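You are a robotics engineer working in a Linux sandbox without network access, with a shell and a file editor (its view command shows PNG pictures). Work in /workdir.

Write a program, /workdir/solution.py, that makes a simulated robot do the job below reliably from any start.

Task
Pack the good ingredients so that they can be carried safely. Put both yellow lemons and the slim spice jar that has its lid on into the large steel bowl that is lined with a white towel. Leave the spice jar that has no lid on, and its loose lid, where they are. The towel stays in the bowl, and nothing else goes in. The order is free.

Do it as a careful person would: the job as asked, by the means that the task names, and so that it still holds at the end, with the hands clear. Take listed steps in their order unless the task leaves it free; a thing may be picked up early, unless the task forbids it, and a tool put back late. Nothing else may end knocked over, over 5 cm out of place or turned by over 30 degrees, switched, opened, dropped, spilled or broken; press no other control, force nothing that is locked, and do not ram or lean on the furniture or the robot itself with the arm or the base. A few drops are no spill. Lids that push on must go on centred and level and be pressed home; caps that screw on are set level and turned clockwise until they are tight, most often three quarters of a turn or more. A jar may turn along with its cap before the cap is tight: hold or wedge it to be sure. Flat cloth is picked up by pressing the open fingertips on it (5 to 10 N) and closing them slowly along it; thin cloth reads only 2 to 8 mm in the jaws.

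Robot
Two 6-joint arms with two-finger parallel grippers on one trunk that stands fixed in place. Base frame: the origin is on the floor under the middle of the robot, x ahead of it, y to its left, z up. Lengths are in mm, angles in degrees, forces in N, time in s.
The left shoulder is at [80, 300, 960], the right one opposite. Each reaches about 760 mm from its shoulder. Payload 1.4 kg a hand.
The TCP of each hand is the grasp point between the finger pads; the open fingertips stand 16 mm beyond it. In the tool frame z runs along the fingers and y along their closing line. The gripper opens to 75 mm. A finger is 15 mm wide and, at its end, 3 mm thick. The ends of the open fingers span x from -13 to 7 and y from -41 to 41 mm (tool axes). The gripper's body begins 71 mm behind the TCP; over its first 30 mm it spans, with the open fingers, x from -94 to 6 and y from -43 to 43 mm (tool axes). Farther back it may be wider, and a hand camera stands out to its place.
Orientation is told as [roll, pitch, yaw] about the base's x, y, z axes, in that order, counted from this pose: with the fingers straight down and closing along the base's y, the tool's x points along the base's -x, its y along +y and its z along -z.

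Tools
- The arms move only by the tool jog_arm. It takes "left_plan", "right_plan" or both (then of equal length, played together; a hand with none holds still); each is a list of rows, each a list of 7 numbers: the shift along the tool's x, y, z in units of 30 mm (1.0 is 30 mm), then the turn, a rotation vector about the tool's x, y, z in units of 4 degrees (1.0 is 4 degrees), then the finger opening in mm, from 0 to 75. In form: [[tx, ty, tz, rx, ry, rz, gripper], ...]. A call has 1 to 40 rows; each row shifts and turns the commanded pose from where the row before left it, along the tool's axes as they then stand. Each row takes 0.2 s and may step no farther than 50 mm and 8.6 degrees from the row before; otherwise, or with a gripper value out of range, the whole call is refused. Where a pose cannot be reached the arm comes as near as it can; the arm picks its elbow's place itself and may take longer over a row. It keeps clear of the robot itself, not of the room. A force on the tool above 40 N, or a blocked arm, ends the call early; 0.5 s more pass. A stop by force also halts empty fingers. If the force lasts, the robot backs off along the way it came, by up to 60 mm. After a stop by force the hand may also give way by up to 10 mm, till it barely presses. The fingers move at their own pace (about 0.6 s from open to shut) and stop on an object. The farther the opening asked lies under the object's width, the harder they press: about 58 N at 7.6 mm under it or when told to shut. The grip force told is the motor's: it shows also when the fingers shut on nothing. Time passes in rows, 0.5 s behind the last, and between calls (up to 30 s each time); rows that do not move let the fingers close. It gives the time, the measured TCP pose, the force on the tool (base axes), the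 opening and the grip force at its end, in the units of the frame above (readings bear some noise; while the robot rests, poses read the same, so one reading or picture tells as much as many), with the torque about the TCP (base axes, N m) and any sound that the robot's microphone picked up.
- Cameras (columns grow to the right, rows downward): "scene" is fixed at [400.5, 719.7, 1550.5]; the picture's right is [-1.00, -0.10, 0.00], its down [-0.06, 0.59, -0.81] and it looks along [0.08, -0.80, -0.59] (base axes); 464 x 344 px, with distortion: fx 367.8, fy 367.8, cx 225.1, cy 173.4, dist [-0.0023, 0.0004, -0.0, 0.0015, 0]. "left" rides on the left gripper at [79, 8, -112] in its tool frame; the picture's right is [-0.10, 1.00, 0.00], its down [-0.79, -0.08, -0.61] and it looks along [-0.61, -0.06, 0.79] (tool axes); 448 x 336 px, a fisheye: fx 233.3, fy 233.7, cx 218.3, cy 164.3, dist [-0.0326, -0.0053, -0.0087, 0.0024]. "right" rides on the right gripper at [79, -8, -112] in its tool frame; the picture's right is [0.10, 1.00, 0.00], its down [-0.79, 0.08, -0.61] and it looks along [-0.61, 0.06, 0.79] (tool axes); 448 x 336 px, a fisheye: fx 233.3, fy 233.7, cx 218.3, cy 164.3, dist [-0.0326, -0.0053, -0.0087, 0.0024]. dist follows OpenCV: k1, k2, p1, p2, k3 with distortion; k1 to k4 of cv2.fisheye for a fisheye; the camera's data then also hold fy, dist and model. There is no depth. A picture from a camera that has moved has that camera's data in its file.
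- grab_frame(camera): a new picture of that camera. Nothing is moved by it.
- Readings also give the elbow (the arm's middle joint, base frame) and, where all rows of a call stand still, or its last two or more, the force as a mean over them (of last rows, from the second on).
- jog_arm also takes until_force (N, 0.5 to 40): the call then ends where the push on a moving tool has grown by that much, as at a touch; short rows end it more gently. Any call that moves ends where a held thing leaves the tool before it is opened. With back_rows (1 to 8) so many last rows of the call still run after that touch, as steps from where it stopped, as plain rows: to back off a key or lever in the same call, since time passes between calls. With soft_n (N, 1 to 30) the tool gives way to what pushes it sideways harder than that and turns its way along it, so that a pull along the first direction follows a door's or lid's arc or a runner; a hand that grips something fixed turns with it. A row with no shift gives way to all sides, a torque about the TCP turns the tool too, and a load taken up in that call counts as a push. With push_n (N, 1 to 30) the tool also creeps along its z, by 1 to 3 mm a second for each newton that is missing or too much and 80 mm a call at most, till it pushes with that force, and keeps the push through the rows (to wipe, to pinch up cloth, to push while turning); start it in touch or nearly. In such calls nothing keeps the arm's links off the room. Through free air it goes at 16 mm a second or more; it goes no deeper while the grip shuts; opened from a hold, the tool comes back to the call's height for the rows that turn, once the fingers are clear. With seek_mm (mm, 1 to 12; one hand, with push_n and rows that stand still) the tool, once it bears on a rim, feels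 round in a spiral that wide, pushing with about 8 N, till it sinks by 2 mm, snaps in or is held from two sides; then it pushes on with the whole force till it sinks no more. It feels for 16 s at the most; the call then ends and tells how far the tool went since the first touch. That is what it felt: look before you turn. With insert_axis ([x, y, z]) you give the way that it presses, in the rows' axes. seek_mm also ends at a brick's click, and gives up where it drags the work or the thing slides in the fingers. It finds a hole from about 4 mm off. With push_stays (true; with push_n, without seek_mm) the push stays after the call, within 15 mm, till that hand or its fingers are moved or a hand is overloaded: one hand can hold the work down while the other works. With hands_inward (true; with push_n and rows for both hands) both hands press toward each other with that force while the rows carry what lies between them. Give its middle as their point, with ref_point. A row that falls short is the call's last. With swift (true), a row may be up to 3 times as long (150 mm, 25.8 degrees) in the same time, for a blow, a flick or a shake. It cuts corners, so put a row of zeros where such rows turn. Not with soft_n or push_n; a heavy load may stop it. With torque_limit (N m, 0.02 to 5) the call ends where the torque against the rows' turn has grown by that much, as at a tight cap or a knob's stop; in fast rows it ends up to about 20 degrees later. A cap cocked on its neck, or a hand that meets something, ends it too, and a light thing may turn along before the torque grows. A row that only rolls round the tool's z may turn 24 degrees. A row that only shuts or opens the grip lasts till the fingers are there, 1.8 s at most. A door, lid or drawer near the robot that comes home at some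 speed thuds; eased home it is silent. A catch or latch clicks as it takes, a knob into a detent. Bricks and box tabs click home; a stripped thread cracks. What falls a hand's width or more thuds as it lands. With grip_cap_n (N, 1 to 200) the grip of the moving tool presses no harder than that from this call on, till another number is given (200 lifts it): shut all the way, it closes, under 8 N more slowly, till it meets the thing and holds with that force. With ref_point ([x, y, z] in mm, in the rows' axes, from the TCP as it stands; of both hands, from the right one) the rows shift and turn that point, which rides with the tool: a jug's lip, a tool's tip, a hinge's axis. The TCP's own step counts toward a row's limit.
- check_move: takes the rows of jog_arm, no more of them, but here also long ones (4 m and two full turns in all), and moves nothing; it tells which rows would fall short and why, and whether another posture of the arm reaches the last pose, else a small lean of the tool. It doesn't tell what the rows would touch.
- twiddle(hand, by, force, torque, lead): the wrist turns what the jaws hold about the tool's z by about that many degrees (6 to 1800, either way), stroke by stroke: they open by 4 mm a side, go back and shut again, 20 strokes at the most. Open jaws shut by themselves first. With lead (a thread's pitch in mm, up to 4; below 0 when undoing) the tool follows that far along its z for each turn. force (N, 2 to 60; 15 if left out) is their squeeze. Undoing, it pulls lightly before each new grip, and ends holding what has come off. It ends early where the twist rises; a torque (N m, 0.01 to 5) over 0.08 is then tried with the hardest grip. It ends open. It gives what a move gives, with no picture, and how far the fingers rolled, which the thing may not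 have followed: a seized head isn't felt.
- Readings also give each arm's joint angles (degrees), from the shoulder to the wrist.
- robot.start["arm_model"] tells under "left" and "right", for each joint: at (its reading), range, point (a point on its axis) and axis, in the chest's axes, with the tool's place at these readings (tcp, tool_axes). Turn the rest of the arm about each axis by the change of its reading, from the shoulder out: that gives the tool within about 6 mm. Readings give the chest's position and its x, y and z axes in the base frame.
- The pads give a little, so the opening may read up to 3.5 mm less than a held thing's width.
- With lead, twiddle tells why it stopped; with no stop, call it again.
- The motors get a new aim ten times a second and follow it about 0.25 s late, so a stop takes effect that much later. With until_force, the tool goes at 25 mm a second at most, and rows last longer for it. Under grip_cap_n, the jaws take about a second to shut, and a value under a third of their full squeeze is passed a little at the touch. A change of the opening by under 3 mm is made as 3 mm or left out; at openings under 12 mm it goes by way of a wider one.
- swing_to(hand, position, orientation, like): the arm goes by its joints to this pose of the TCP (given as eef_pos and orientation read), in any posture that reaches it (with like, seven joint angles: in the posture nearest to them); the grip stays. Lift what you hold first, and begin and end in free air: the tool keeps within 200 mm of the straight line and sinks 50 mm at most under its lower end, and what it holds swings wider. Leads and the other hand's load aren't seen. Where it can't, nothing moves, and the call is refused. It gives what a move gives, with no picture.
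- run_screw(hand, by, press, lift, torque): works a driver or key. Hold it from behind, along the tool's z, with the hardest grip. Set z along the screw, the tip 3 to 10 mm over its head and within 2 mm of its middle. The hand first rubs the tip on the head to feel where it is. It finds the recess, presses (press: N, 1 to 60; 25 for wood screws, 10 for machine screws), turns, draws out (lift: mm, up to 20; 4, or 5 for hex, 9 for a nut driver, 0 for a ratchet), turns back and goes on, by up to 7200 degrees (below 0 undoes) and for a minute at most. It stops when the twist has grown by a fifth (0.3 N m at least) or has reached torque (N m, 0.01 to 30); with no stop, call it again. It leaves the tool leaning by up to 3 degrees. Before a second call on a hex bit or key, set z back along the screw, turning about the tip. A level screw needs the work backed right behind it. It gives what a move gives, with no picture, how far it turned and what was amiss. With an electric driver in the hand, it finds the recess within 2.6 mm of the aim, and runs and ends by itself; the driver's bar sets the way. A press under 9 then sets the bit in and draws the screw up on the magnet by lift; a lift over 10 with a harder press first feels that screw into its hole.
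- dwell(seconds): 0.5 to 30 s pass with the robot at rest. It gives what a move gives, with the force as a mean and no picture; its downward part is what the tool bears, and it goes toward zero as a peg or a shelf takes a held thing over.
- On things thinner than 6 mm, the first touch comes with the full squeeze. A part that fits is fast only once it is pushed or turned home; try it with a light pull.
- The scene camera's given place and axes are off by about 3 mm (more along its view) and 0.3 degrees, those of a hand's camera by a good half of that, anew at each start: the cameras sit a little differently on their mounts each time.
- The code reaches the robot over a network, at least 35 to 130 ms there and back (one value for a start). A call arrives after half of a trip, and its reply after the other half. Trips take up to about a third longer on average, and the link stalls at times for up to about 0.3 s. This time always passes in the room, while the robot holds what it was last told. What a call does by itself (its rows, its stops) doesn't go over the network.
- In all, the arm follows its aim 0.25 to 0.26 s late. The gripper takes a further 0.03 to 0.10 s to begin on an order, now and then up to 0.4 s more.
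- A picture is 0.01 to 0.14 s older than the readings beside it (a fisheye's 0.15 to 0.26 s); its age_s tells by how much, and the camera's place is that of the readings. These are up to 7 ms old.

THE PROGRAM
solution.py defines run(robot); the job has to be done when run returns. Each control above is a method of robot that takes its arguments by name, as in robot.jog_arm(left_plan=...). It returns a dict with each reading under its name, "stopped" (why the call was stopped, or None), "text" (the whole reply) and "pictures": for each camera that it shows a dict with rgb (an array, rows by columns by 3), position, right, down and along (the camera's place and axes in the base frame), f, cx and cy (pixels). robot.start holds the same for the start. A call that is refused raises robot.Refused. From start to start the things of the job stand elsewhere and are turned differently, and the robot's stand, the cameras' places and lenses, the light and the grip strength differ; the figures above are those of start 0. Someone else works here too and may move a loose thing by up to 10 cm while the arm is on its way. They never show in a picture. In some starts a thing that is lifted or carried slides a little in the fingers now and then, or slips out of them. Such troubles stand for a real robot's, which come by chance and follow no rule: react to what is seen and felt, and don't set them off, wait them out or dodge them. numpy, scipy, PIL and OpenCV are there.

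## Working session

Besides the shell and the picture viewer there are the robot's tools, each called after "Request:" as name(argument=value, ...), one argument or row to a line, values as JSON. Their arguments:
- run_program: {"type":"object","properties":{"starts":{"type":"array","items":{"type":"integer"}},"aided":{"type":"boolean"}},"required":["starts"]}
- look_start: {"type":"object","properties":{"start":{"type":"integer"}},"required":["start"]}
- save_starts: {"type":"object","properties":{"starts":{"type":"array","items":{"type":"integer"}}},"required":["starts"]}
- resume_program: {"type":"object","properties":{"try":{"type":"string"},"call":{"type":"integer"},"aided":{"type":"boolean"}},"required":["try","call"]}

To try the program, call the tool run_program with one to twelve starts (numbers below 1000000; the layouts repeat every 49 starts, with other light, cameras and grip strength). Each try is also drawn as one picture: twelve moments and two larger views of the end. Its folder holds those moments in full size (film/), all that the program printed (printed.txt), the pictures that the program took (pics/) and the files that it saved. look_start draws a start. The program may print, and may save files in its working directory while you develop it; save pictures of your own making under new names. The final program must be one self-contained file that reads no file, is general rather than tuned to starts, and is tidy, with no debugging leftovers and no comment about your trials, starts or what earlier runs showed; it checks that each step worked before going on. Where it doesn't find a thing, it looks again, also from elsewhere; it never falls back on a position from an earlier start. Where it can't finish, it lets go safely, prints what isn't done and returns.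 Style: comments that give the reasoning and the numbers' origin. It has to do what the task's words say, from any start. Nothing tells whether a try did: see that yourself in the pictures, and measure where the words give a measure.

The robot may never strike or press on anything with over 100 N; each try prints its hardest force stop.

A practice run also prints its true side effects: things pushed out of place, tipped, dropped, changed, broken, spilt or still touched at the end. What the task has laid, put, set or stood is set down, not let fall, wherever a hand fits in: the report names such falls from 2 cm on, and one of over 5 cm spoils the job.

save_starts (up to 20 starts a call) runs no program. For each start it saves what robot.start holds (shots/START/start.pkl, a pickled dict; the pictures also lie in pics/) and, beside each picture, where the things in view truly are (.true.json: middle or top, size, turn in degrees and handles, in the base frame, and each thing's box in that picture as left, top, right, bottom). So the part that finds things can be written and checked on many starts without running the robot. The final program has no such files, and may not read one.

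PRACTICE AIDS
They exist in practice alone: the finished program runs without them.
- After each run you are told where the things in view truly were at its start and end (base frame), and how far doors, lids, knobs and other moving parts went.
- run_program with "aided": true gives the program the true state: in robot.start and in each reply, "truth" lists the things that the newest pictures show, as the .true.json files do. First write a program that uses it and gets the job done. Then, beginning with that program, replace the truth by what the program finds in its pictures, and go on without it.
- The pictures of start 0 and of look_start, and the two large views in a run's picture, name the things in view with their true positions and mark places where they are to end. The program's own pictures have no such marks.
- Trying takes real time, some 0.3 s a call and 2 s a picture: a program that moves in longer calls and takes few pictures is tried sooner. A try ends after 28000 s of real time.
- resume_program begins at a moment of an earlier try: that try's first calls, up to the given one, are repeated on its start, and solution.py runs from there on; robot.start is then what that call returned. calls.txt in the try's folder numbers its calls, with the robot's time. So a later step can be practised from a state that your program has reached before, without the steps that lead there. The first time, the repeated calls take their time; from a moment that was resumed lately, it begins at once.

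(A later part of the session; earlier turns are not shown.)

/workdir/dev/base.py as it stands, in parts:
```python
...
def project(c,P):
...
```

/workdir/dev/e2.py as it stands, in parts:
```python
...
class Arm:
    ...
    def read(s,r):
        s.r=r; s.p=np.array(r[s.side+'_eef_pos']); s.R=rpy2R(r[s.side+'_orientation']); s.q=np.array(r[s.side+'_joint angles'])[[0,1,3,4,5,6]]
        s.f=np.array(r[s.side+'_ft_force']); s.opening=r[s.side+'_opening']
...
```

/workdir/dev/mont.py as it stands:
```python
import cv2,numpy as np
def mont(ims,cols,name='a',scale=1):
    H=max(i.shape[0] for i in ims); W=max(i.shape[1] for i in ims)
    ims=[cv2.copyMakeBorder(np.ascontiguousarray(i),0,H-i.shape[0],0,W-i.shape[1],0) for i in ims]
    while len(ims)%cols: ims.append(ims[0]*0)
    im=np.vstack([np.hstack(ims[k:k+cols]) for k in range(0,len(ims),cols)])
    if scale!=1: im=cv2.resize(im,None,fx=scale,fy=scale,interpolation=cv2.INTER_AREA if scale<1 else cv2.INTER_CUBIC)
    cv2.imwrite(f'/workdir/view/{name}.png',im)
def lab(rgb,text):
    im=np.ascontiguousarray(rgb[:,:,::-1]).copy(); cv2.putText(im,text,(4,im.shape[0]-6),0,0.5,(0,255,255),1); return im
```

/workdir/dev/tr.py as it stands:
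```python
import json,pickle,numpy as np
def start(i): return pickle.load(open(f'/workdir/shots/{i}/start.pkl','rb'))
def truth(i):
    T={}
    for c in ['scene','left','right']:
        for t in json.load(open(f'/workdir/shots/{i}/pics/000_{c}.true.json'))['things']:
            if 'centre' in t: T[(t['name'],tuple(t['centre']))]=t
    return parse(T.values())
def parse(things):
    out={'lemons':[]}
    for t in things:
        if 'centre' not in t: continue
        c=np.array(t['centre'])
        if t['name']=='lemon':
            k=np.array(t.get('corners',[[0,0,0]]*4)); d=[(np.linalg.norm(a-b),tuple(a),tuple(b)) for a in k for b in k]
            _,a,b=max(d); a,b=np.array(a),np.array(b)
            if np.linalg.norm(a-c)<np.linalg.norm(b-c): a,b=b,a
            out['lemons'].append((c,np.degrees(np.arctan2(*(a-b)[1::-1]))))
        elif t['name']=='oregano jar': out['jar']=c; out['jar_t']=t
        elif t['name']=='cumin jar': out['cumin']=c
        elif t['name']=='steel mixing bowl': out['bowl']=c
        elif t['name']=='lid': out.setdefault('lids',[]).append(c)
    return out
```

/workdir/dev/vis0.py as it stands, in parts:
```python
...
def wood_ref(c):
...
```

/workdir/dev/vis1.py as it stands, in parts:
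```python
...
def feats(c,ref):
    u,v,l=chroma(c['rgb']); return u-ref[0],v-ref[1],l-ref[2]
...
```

```bash
cd /workdir; ls runs/006_start0 runs/006_start0/pics | head -80; cat runs/006_start0/printed.txt | cut -c1-220 | head -120; cat shots/0/pics/000_scene.true.json | head -c 3500
```

```text
runs/006_start0:
calls.txt
film
film.png
log.pkl
pics
printed.txt
solution.py

runs/006_start0/pics:
000_left.json
000_left.png
000_right.json
000_right.png
000_scene.json
000_scene.png
006_left.json
006_left.png
007_right.json
007_right.png
008_scene.json
008_scene.png
014_left.json
014_left.png
015_scene.json
015_scene.png
017_left.json
017_left.png
019_left.json
019_left.png
022_left.json
022_left.png
025_left.json
025_left.png
026_scene.json
026_scene.png
039_left.json
039_left.png
040_scene.json
040_scene.png
042_left.json
042_left.png
043_scene.json
043_scene.png
045_left.json
045_left.png
048_scene.json
048_scene.png
050_right.json
050_right.png
051_scene.json
051_scene.png
053_right.json
053_right.png
055_right.json
055_right.png
058_right.json
058_right.png
061_right.json
061_right.png
062_scene.json
062_scene.png
073_right.json
073_right.png
074_scene.json
074_scene.png
076_right.json
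076_right.png
077_scene.json
077_scene.png
079_right.json
079_right.png
082_scene.json
082_scene.png
084_left.json
084_left.png
085_scene.json
085_scene.png
087_left.json
087_left.png
1.3 left up 4 p [ 307.1  299.6 1011.6] err [-0.3 -0.4 -3.7] [ 0.   0.5 -0.1] f [-3.1 -1.1 -2.9] open 75.0 0.0 None []
4.1 left survey 11 p [ 398.5  281.1 1140.5] err [-1.5  1.1  0.5] [ 0.1 -0.4  0.6] f [-3.1  0.7 -4.3] open 75.0 0.1 None []
5.5 right up 4 p [ 305.9 -301.8 1012. ] err [-1.4  0.2 -2.2] [0.  0.7 0. ] f [-2.7 -0.1 -4.2] open 75.0 0.0 None []
8.2 right survey 11 p [ 397.2 -281.3 1139.3] err [-2.8 -1.3 -0.7] [-0.3 -0.1 -0.6] f [-4.4 -1.1 -5.8] open 75.0 0.0 None []
10.9 left park 10 p [ 331.1  449.  1100. ] err [ 1.1 -1.   0. ] [-0.5  0.4 -0.4] f [5.4 1.6 5.4] open 75.0 0.1 None []
13.5 right park 10 p [ 330.  -449.3 1100.9] err [0.  0.7 0.9] [0.1 0.4 0.3] f [ 2.2 -0.7  2.4] open 75.0 0.1 None []
GRASP jar [-18.8  54.    0. ] 30.768362018849075 1.5902773407317584e-15 1.5902773407317584e-15
18.5 left pre 22 p [438.7 171.3 979.4] err [-1.1  0.4  1.7] [-0.2 -0.2  0.1] f [-1.8  0.6 -0.4] open 75.0 0.1 None []
20.0 left pre45 4 p [469.9 160.  949.3] err [-4.4  0.9 -1.9] [0.1 0.6 0.1] f [-6.8  1.9 -1. ] open 75.0 0.1 None []
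21.8 left in 6 p [504.6 149.6 923.5] err [-4.1  2.2 -1.3] [0.1 0.6 0.1] f [-4.6  1.7  0.1] open 75.0 0.1 None []
24.6 left grip 2 p [505.6 148.2 924.3] err [-3.1  0.8 -0.5] [-0.1  0.5 -0. ] f [-2.2  0.8  0.2] open 41.4 24.4 None []
PLACE (10, -17) 920.0 [ -23.9   36.  -100. ] 11 2 24
32.5 left over 32 p [ 579.9  -60.8 1055. ] err [-1.2  4.8 -9.4] [ 1.2  1.1 -0.1] f [-6.9  4.5 -5.1] open 41.4 23.1 None []
33.6 left lower 2 p [ 582.2  -63.3 1016.4] err [-3.8  5.4 -4.7] [ 1.1  1.1 -0.2] f [-7.3  5.2 -2.9] open 41.4 23.0 None []
   dn [ 583.7  -64.5 1004.6] lag [-3.1  4.7 -5.7] [-0.2 -0.4  1.   0.8 -0.1 -0.5] f [ 2.5 -0.4  0.7]
   dn [583.8 -64.7 993.4] lag [-3.7  4.9 -6. ] [-0.2 -0.5  1.2  0.8  0.  -0.5] f [ 4.4 -2.3  1.2]
   dn [584.6 -65.8 985. ] lag [-3.4  4.2 -3.5] [-0.2 -0.4  0.5  1.2  0.  -0.4] f [-4.   2.9 -0.8]
   dn [584.8 -66.3 976.6] lag [-3.5  3.9 -1. ] [-0.1 -0.9  1.2  0.5  0.1 -0.4] f [ 1.7 -0.8  1.8]
   dn [585.2 -66.8 965.6] lag [-3.3  3.5 -1.1] [-0.1 -0.6  0.7  0.9  0.1 -0. ] f [-3.7  2.3 -1.2]
   dn [585.9 -67.5 956.3] lag [-2.6  2.8  0.5] [-0.  -0.2 -0.2  1.4  0.1 -0. ] f [-5.6  4.9 -1.8]
   dn [587.6 -68.7 951.2] lag [-0.8  1.5  6.3] [-0.1 -1.1  0.8 -0.2  0.1 -0. ] f [-5.   2.7  0.7]
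   dn [587.7 -68.8 950.2] lag [-0.4  1.2 16.2] [-0.  -2.   0.8 -0.2  0.1 -0. ] f [-2.2  0.8  2.3]
   dn [589.5 -68.7 946.8] lag [ 1.9  1.  23.7] [-0.1 -2.2 -0.   0.   0.1  0.1] f [-11.4   7.5   1.3]
[('orega', [595.0, -51.0, 933.0]), ('steel', [580.0, -50.0, 937.0]), ('white', [578.0, -53.0, 908.0]), ('lid', [589.0, -12.0, 953.0])]
46.0 left grip 2 p [589.4 -68.4 950.9] err [ 1.8  1.3 27.8] [-1.1 -2.1  0.3] f [ 0.2  1.  -0.4] open 55.5 0.1 None []
[('orega', [596.0, -31.0, 922.0]), ('steel', [580.0, -50.0, 937.0]), ('white', [578.0, -51.0, 907.0]), ('lid', [593.0, 14.0, 925.0])]
47.9 left out 6 p [ 583.7  -65.3 1051.1] err [  2.6   0.3 -13.3] [1.  1.  0.3] f [ 8.3 -5.2  0.8] open 55.5 0.0 None []
54.5 left park 29 p [ 331.1  450.  1100. ] err [ 1.1 -0.   0. ] [ 0.5 -0.2  0.2] f [2.5 0.8 1.1] open 75.0 0.1 None []
[('orega', [593.0, -31.0, 921.0])]
GRASP lemon [-26.4  12.    0. ] 18.68634486171709 0.435462974356725 0.0
57.7 right pre 12 p [ 428.1 -369.   991.2] err [-3.1 -0.3  3.2] [-0.1 -0.4  0.1] f [-1.8  0.4 -0.8] open 75.0 0.0 None []
58.9 right pre45 3 p [ 438.4 -372.6  950.1] err [-1.2  0.3  6.1] [-0.1 -0.6  0. ] f [-2.5  1.4  0.3] open 75.0 0.2 None []
60.7 right in 6 p [ 448.5 -376.   905.9] err [0.5 1.  5.9] [-0.2 -0.7  0. ] f [-0.3  0.6  2.1] open 75.0 0.1 None []
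63.0 right grip 2 p [ 448.6 -376.1  902.8] err [0.6 0.9 2.8] [-0.2 -0.4  0.1] f [-4.7  0.5  0.1] open 52.8 20.6 None []
PLACE (0, -40) 941.0 [ 45.7  30.  -40. ] 18 2 11
70.2 right over 24 p [ 565.7 -100.5 1056.4] err [-4.5 -3.  -4.8] [-0.5  1.3 -0.8] f [-7.8 -4.2 -5.4] open 52.4 21.7 None []
71.2 right lower 2 p [ 572.2  -98.  1010.8] err [-4.3 -3.  -3.9] [-0.4  1.2 -0.6] f [ 0.5 -0.3  0.1] open 52.4 21.3 None []
   dn [ 572.9  -97.6 1004.5] lag [-4.4 -3.  -0.9] [ 0.  -0.6  0.8  0.5  0.3  0.4] f [-3.2 -1.5 -1.5]
   dn [573.9 -97.1 996.7] lag [-4.  -2.7  0.7] [ 0.  -0.7  0.8  0.5  0.3  0.2] f [1.9 1.2 1.6]
   dn [574.5 -96.6 984.8] lag [-3.9 -2.4 -1.8] [ 0.  -0.4  0.8  0.5  0.3  0.2] f [-10.5  -3.1  -6.2]
   dn [575.8 -95.8 976.3] lag [-3.  -1.8 -0.9] [ 0.  -0.6  1.1 -0.1  0.4  0.3] f [2.4 0.7 1.2]
   dn [575.6 -95.8 966.1] lag [-3.4 -1.9 -1.7] [ 0.  -0.3  0.6  0.4  0.2  0.2] f [-8.5 -2.6 -4. ]
   dn [576.2 -95.4 959.2] lag [-2.9 -1.5  0.8] [ 0.  -0.4  0.4  0.5  0.1  0.3] f [2. 0. 2.]
   dn [576.1 -95.3 955. ] lag [-2.9 -1.3  6. ] [ 0.  -0.9  0.4  0.5  0.2  0.3] f [-4.3 -1.7 -1.1]
   dn [577.9 -94.5 950.2] lag [-0.8 -0.4 10.5] [ 0.1 -1.4  0.5 -0.2  0.4  0.3] f [-11.4  -5.5  -2.1]
[('orega', [593.0, -28.0, 919.0]), ('lemon', [581.0, -94.0, 947.0]), ('steel', [580.0, -50.0, 937.0]), ('white', [579.0, -49.0, 907.0]), ('lid', [587.0, 14.0, 930.0])]
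81.6 right grip 2 p [578.  -95.6 948.6] err [-0.7 -1.5  8.9] [ 0.1 -0.8 -0.5] f [-7.3 -1.8 -1.3] open 66.5 0.0 None []
[('orega', [593.0, -26.0, 918.0]), ('lemon', [578.0, -101.0, 939.0]), ('steel', [580.0, -50.0, 937.0]), ('white', [578.0, -49.0, 906.0]), ('lid', [587.0, 18.0, 926.0])]
83.3 right out 5 p [ 571.   -98.5 1051.4] err [ 0.8 -1.  -9.8] [-0.4  1.1 -0.4] f [ 3.1 -0.1  0.4] open 66.5 0.1 None []
88.3 right park 22 p [ 331.5 -449.1 1099.7] err [ 1.5  0.9 -0.3] [-0.3 -0.1  0.3] f [ 1.5 -2.3  3.1] open 75.0 0.1 None []
[('orega', [593.0, -25.0, 918.0]), ('lemon', [578.0, -101.0, 938.0])]
GRASP lemon [-30.5  27.    0. ] 18.111971615069706 3.9075038160385103 7.951386703658792e-16
92.2 left pre 16 p [558.6 317.7 984.5] err [-2.2  0.1  5.4] [ 0.4 -0.5  0.3] f [-10.   -1.8  -4.8] open 75.0 0.1 None []
93.4 left pre45 3 p [577.1 308.2 946.9] err [-1.2  1.   7.9] [ 0.3 -0.7 -0.1] f [1.2 1.4 3.2] open 75.0 0.0 None []
95.2 left in 6 p [594.  298.5 906. ] err [-1.9  1.7  7.1] [ 0.2 -0.4 -0.2] f [-9.2  0.5 -0.2] open 75.0 0.1 None []
97.2 left grip 2 p [594.9 298.1 901.7] err [-1.   1.3  2.8] [ 0.1 -0.3  0.2] f [-2.5  0.   0. ] open 52.6 21.6 None []
PLACE (-35, 20) 969.0 [-13.9  42.   10. ] 22 1 14
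104.1 left over 24 p [ 531.8  -20.9 1047.3] err [-3.3  1.7 -6.9] [ 1.1  1.4 -0. ] f [ 4.  -4.1  2.9] open 52.4 20.5 None []
105.4 left lower 2 p [ 535.   -22.9 1005.2] err [-4.9  3.5 -0.5] [0.5 0.8 0.2] f [-8.   7.4 -4.6] open 52.4 20.7 None []
   dn [537.1 -22.7 994.1] lag [-3.4  4.1 -1.8] [-0.1 -0.7  1.2  0.5  0.1  0.2] f [-9.9  8.8 -5.4]
   dn [537.1 -25.  984. ] lag [-3.8  2.1 -2.1] [ 0.1 -0.   0.   1.1  0.   0.2] f [-6.4  5.6 -4.3]
   dn [537.1 -25.  974.2] lag [-4.1  2.4 -2.1] [-0.  -0.2  0.3  1.   0.   0.2] f [ 6.4 -5.9  2.2]
   dn [537.  -25.6 965.8] lag [-4.4  1.9 -0.8] [ 0.1 -0.3  0.3  1.   0.   0.2] f [-2.5  2.5 -1.1]
[('orega', [593.0, -26.0, 919.0]), ('lemon', [545.0, -20.0, 961.0]), ('lemon', [578.0, -101.0, 938.0]), ('steel', [580.0, -50.0, 937.0]), ('lid', [587.0, 18.0, 926.0]), ('white', [578.0, -49.0, 905.0])]
111.6 left grip 2 p [537.1 -25.7 965.8] err [-4.3  1.8 -0.8] [ 0.4  0.8 -0.1] f [-4.7  4.2 -2. ] open 66.5 0.2 None []
[('orega', [594.0, -25.0, 918.0]), ('lemon', [541.0, -21.0, 938.0]), ('lemon', [565.0, -95.0, 934.0]), ('steel', [580.0, -50.0, 937.0]), ('lid', [589.0, 19.0, 925.0]), ('white', [578.0, -49.0, 902.0])]
113.1 left out 4 p [ 536.6  -23.7 1034.9] err [ 0.2 -0.1 -9.7] [0.7 0.9 0.2] f [ 9.5 -7.7  4.4] open 66.5 0.0 None []
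119.3 left park 27 p [ 330.5  448.9 1102. ] err [ 0.5 -1.1  2. ] [0.5 0.3 0.2] f [ 2.1 -0.3  1.1] open 75.0 0.0 None []
[('orega', [594.0, -25.0, 918.0]), ('lemon', [541.0, -27.0, 937.0]), ('lemon', [565.0, -95.0, 934.0])]
{"time_s": 0.0, "things": [{"name": "oregano jar", "centre": [510.0, 147.0, 925.0], "size": [43.0, 43.0, 100.0], "yaw": 143.0, "tilt": 0, "foot_top_z": [875.0, 975.0], "box": [192, 236, 212, 266]}, {"name": "lemon", "centre": [599.0, 295.0, 903.0], "corners": [[637.0, 269.0, 904.0], [617.0, 318.0, 901.0], [567.0, 317.0, 903.0], [577.0, 276.0, 905.0]], "top_z": 932.0, "box": [130, 287, 165, 322]}, {"name": "lemon", "centre": [452.0, -379.0, 903.0], "corners": [[494.0, -399.0, 904.0], [467.0, -354.0, 901.0], [418.0, -362.0, 903.0], [434.0, -401.0, 905.0]], "top_z": 932.0, "box": [230, 129, 253, 147]}, {"name": "lid", "centre": [510.0, 147.0, 969.0], "size": [39.0, 39.0, 18.0], "yaw": 143.0, "tilt": 0, "foot_top_z": [960.0, 978.0], "box": [192, 223, 210, 241]}, {"name": "white dish towel", "centre": [576.0, -51.0, 919.0], "corners": [[638.0, -117.0, 939.0], [625.0, 28.0, 956.0], [491.0, 7.0, 968.0], [520.0, -109.0, 937.0]], "top_z": 982.0, "own_corners": [[532.0, -8.0, 892.0], [547.0, -103.0, 890.0], [638.0, -80.0, 919.0], [625.0, 28.0, 956.0]], "lies_open": 0.2, "box": [154, 165, 217, 199]}, {"name": "steel mixing bowl", "centre": [580.0, -50.0, 937.0], "size": [260.0, 256.0, 125.0], "yaw": -90.0, "tilt": 0, "foot_top_z": [875.0, 1000.0], "box": [135, 142, 235, 217]}, {"name": "lid", "centre": [700.0, -330.0, 884.0], "size": [39.0, 39.0, 18.0], "yaw": -90.0, "tilt": 0, "foot_top_z": [875.0, 893.0], "box": [163, 142, 174, 146]}, {"name": "cumin jar", "centre": [720.0, -250.0, 925.0], "size": [43.0, 43.0, 100.0], "yaw": -90.0, "tilt": 0, "foot_top_z": [875.0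, 975.0], "box": [148, 133, 162, 152]}]}
```

View /workdir/runs/006_start0/film.png

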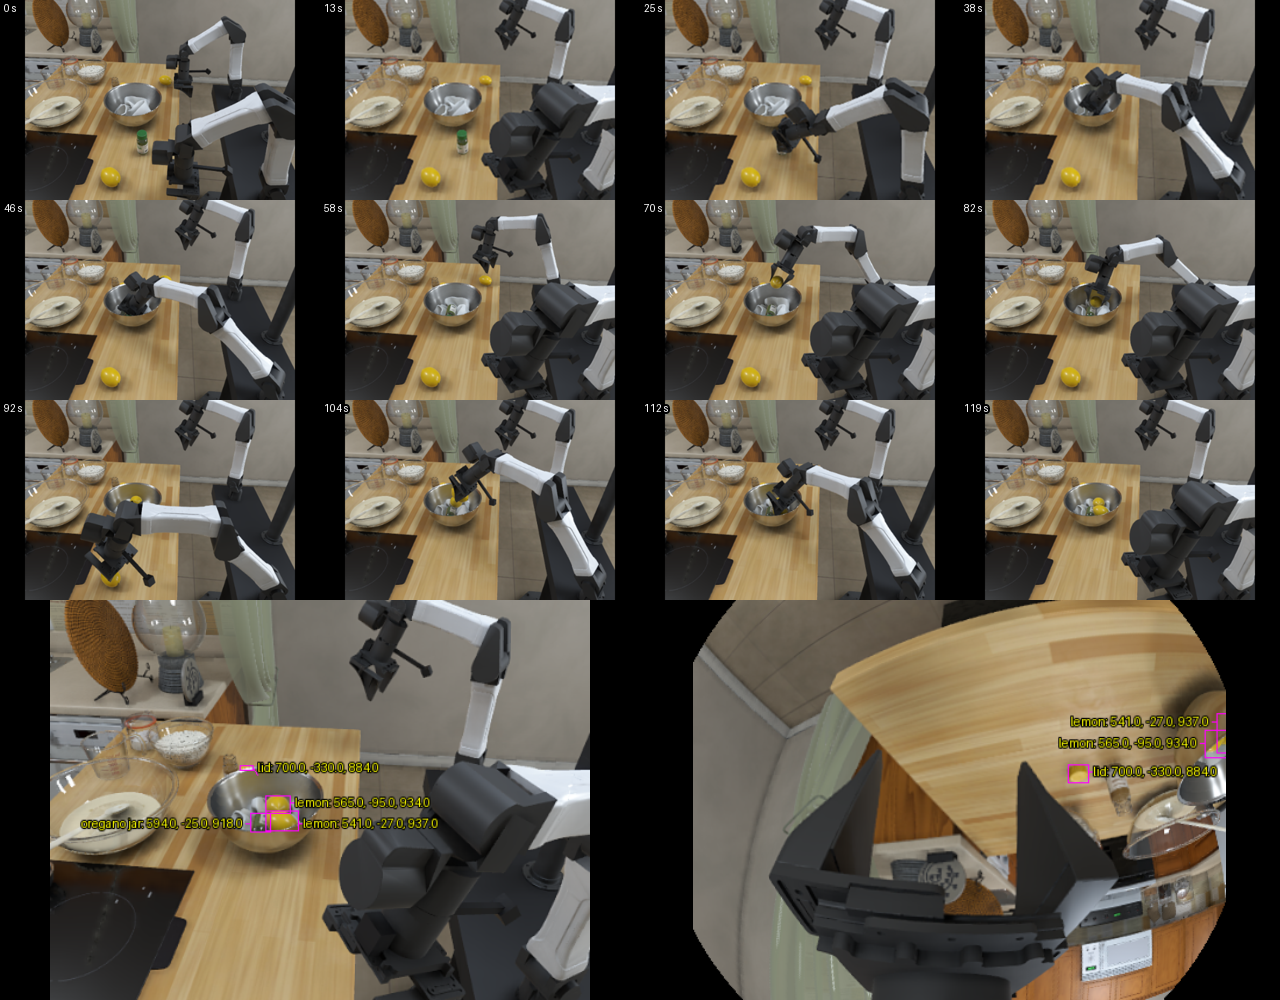

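```bash
cd /workdir/dev; cat > v4.py <<'E'
import pickle,sys
from mont import *
L=pickle.load(open(f'../runs/{sys.argv[1]}/log.pkl','rb'))
ims=[lab(e['pic']['rgb'],e['tag']) for e in L if e['cam']!='scene' and (len(sys.argv)<3 or any(k in e['tag'] for k in sys.argv[2:]))]
mont(ims[:16],4)
E
python3 v4.py 006_start14
```

```text
(no output)
```

View /workdir/view/a.png

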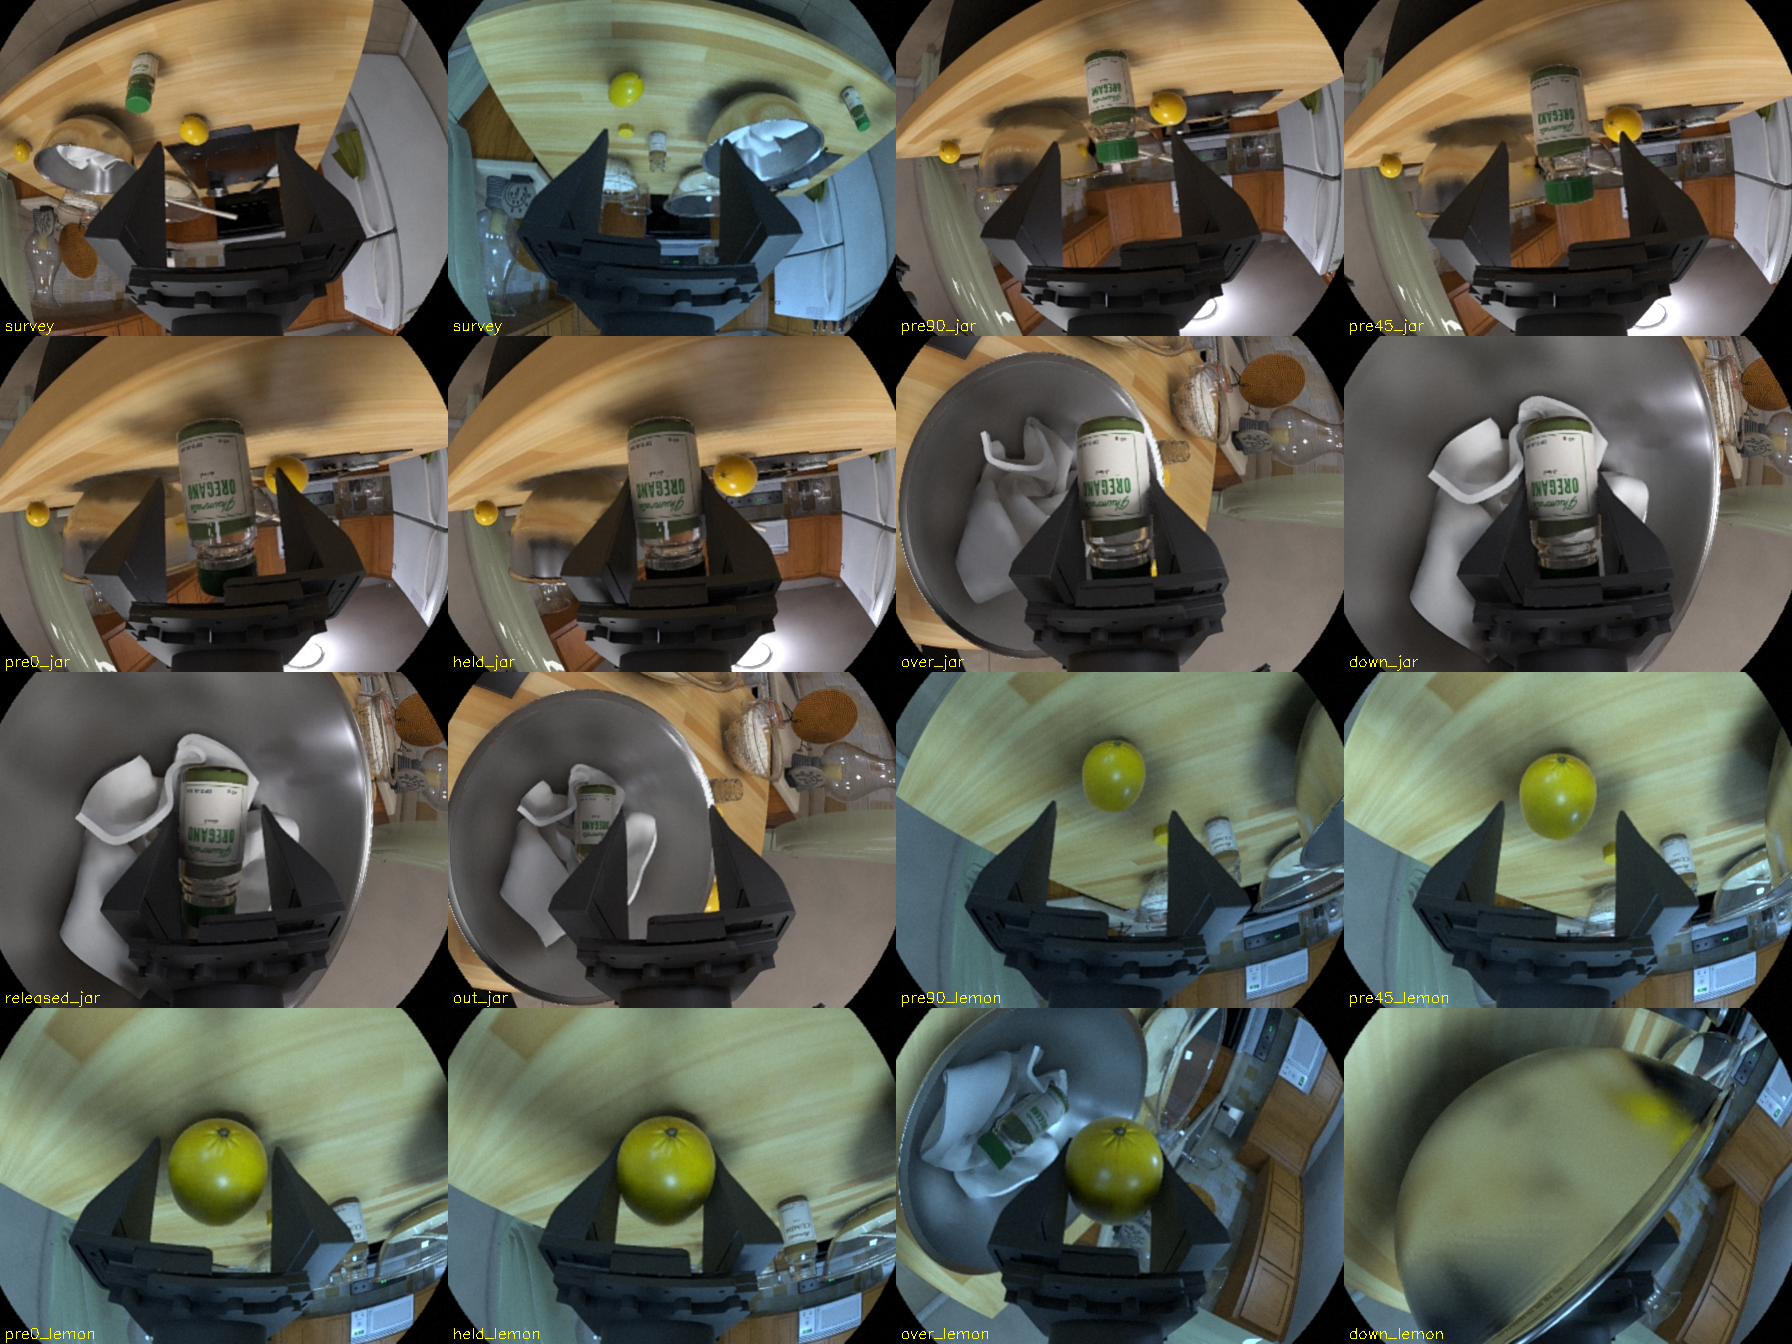

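```bash
cd /workdir/dev; cat > v5.py <<'E'
for f in ('base','geo','vis0','vis1','trp'): exec(open(f+'.py').read())
from mont import *
import tr
rows=[]
def crop(c,F,jar,ims):
    uv=project(c,np.array(jar)+[0,0,5]); s=int(85*c['f']/np.linalg.norm(jar-c['position']))
    M=np.array([[64/s,0,64-uv[0]*64/s],[0,64/s,64-uv[1]*64/s]])
    w=lambda a: cv2.warpAffine(a,M,(128,128),flags=cv2.INTER_NEAREST)
    g=lambda a: cv2.applyColorMap(np.clip(a*255,0,255).astype(np.uint8),cv2.COLORMAP_TURBO)
    ims.append(np.vstack([w(np.ascontiguousarray(c['rgb'][:,:,::-1])),w(g(-F[0]/1.2))]))
ims=[]
for run in ('006_start0','006_start14','006_start22','006_start9','006_start18','005_start1'):
    L=pickle.load(open(f'../runs/{run}/log.pkl','rb')); ref={e['cam']:wood_ref(e['pic']) for e in L[::-1] if e['tag']=='survey'}
    if not ref: continue
    for e in L:
        T=parse(e['truth'])
        if 'jar' in T and e['tag'] in('survey','pre90_jar','pre45_jar','pre0_jar') and not(e['cam']=='scene' and e['tag']!='survey'): crop(e['pic'],feats(e['pic'],ref[e['cam']]),T['jar'],ims)
for i in range(2,24):
    c=tr.start(i)['pictures']['scene']; crop(c,feats(c,wood_ref(c)),tr.truth(i)['jar'],ims)
mont(ims[:56],14)
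E
python3 v5.py
```

```text
(no output)
```

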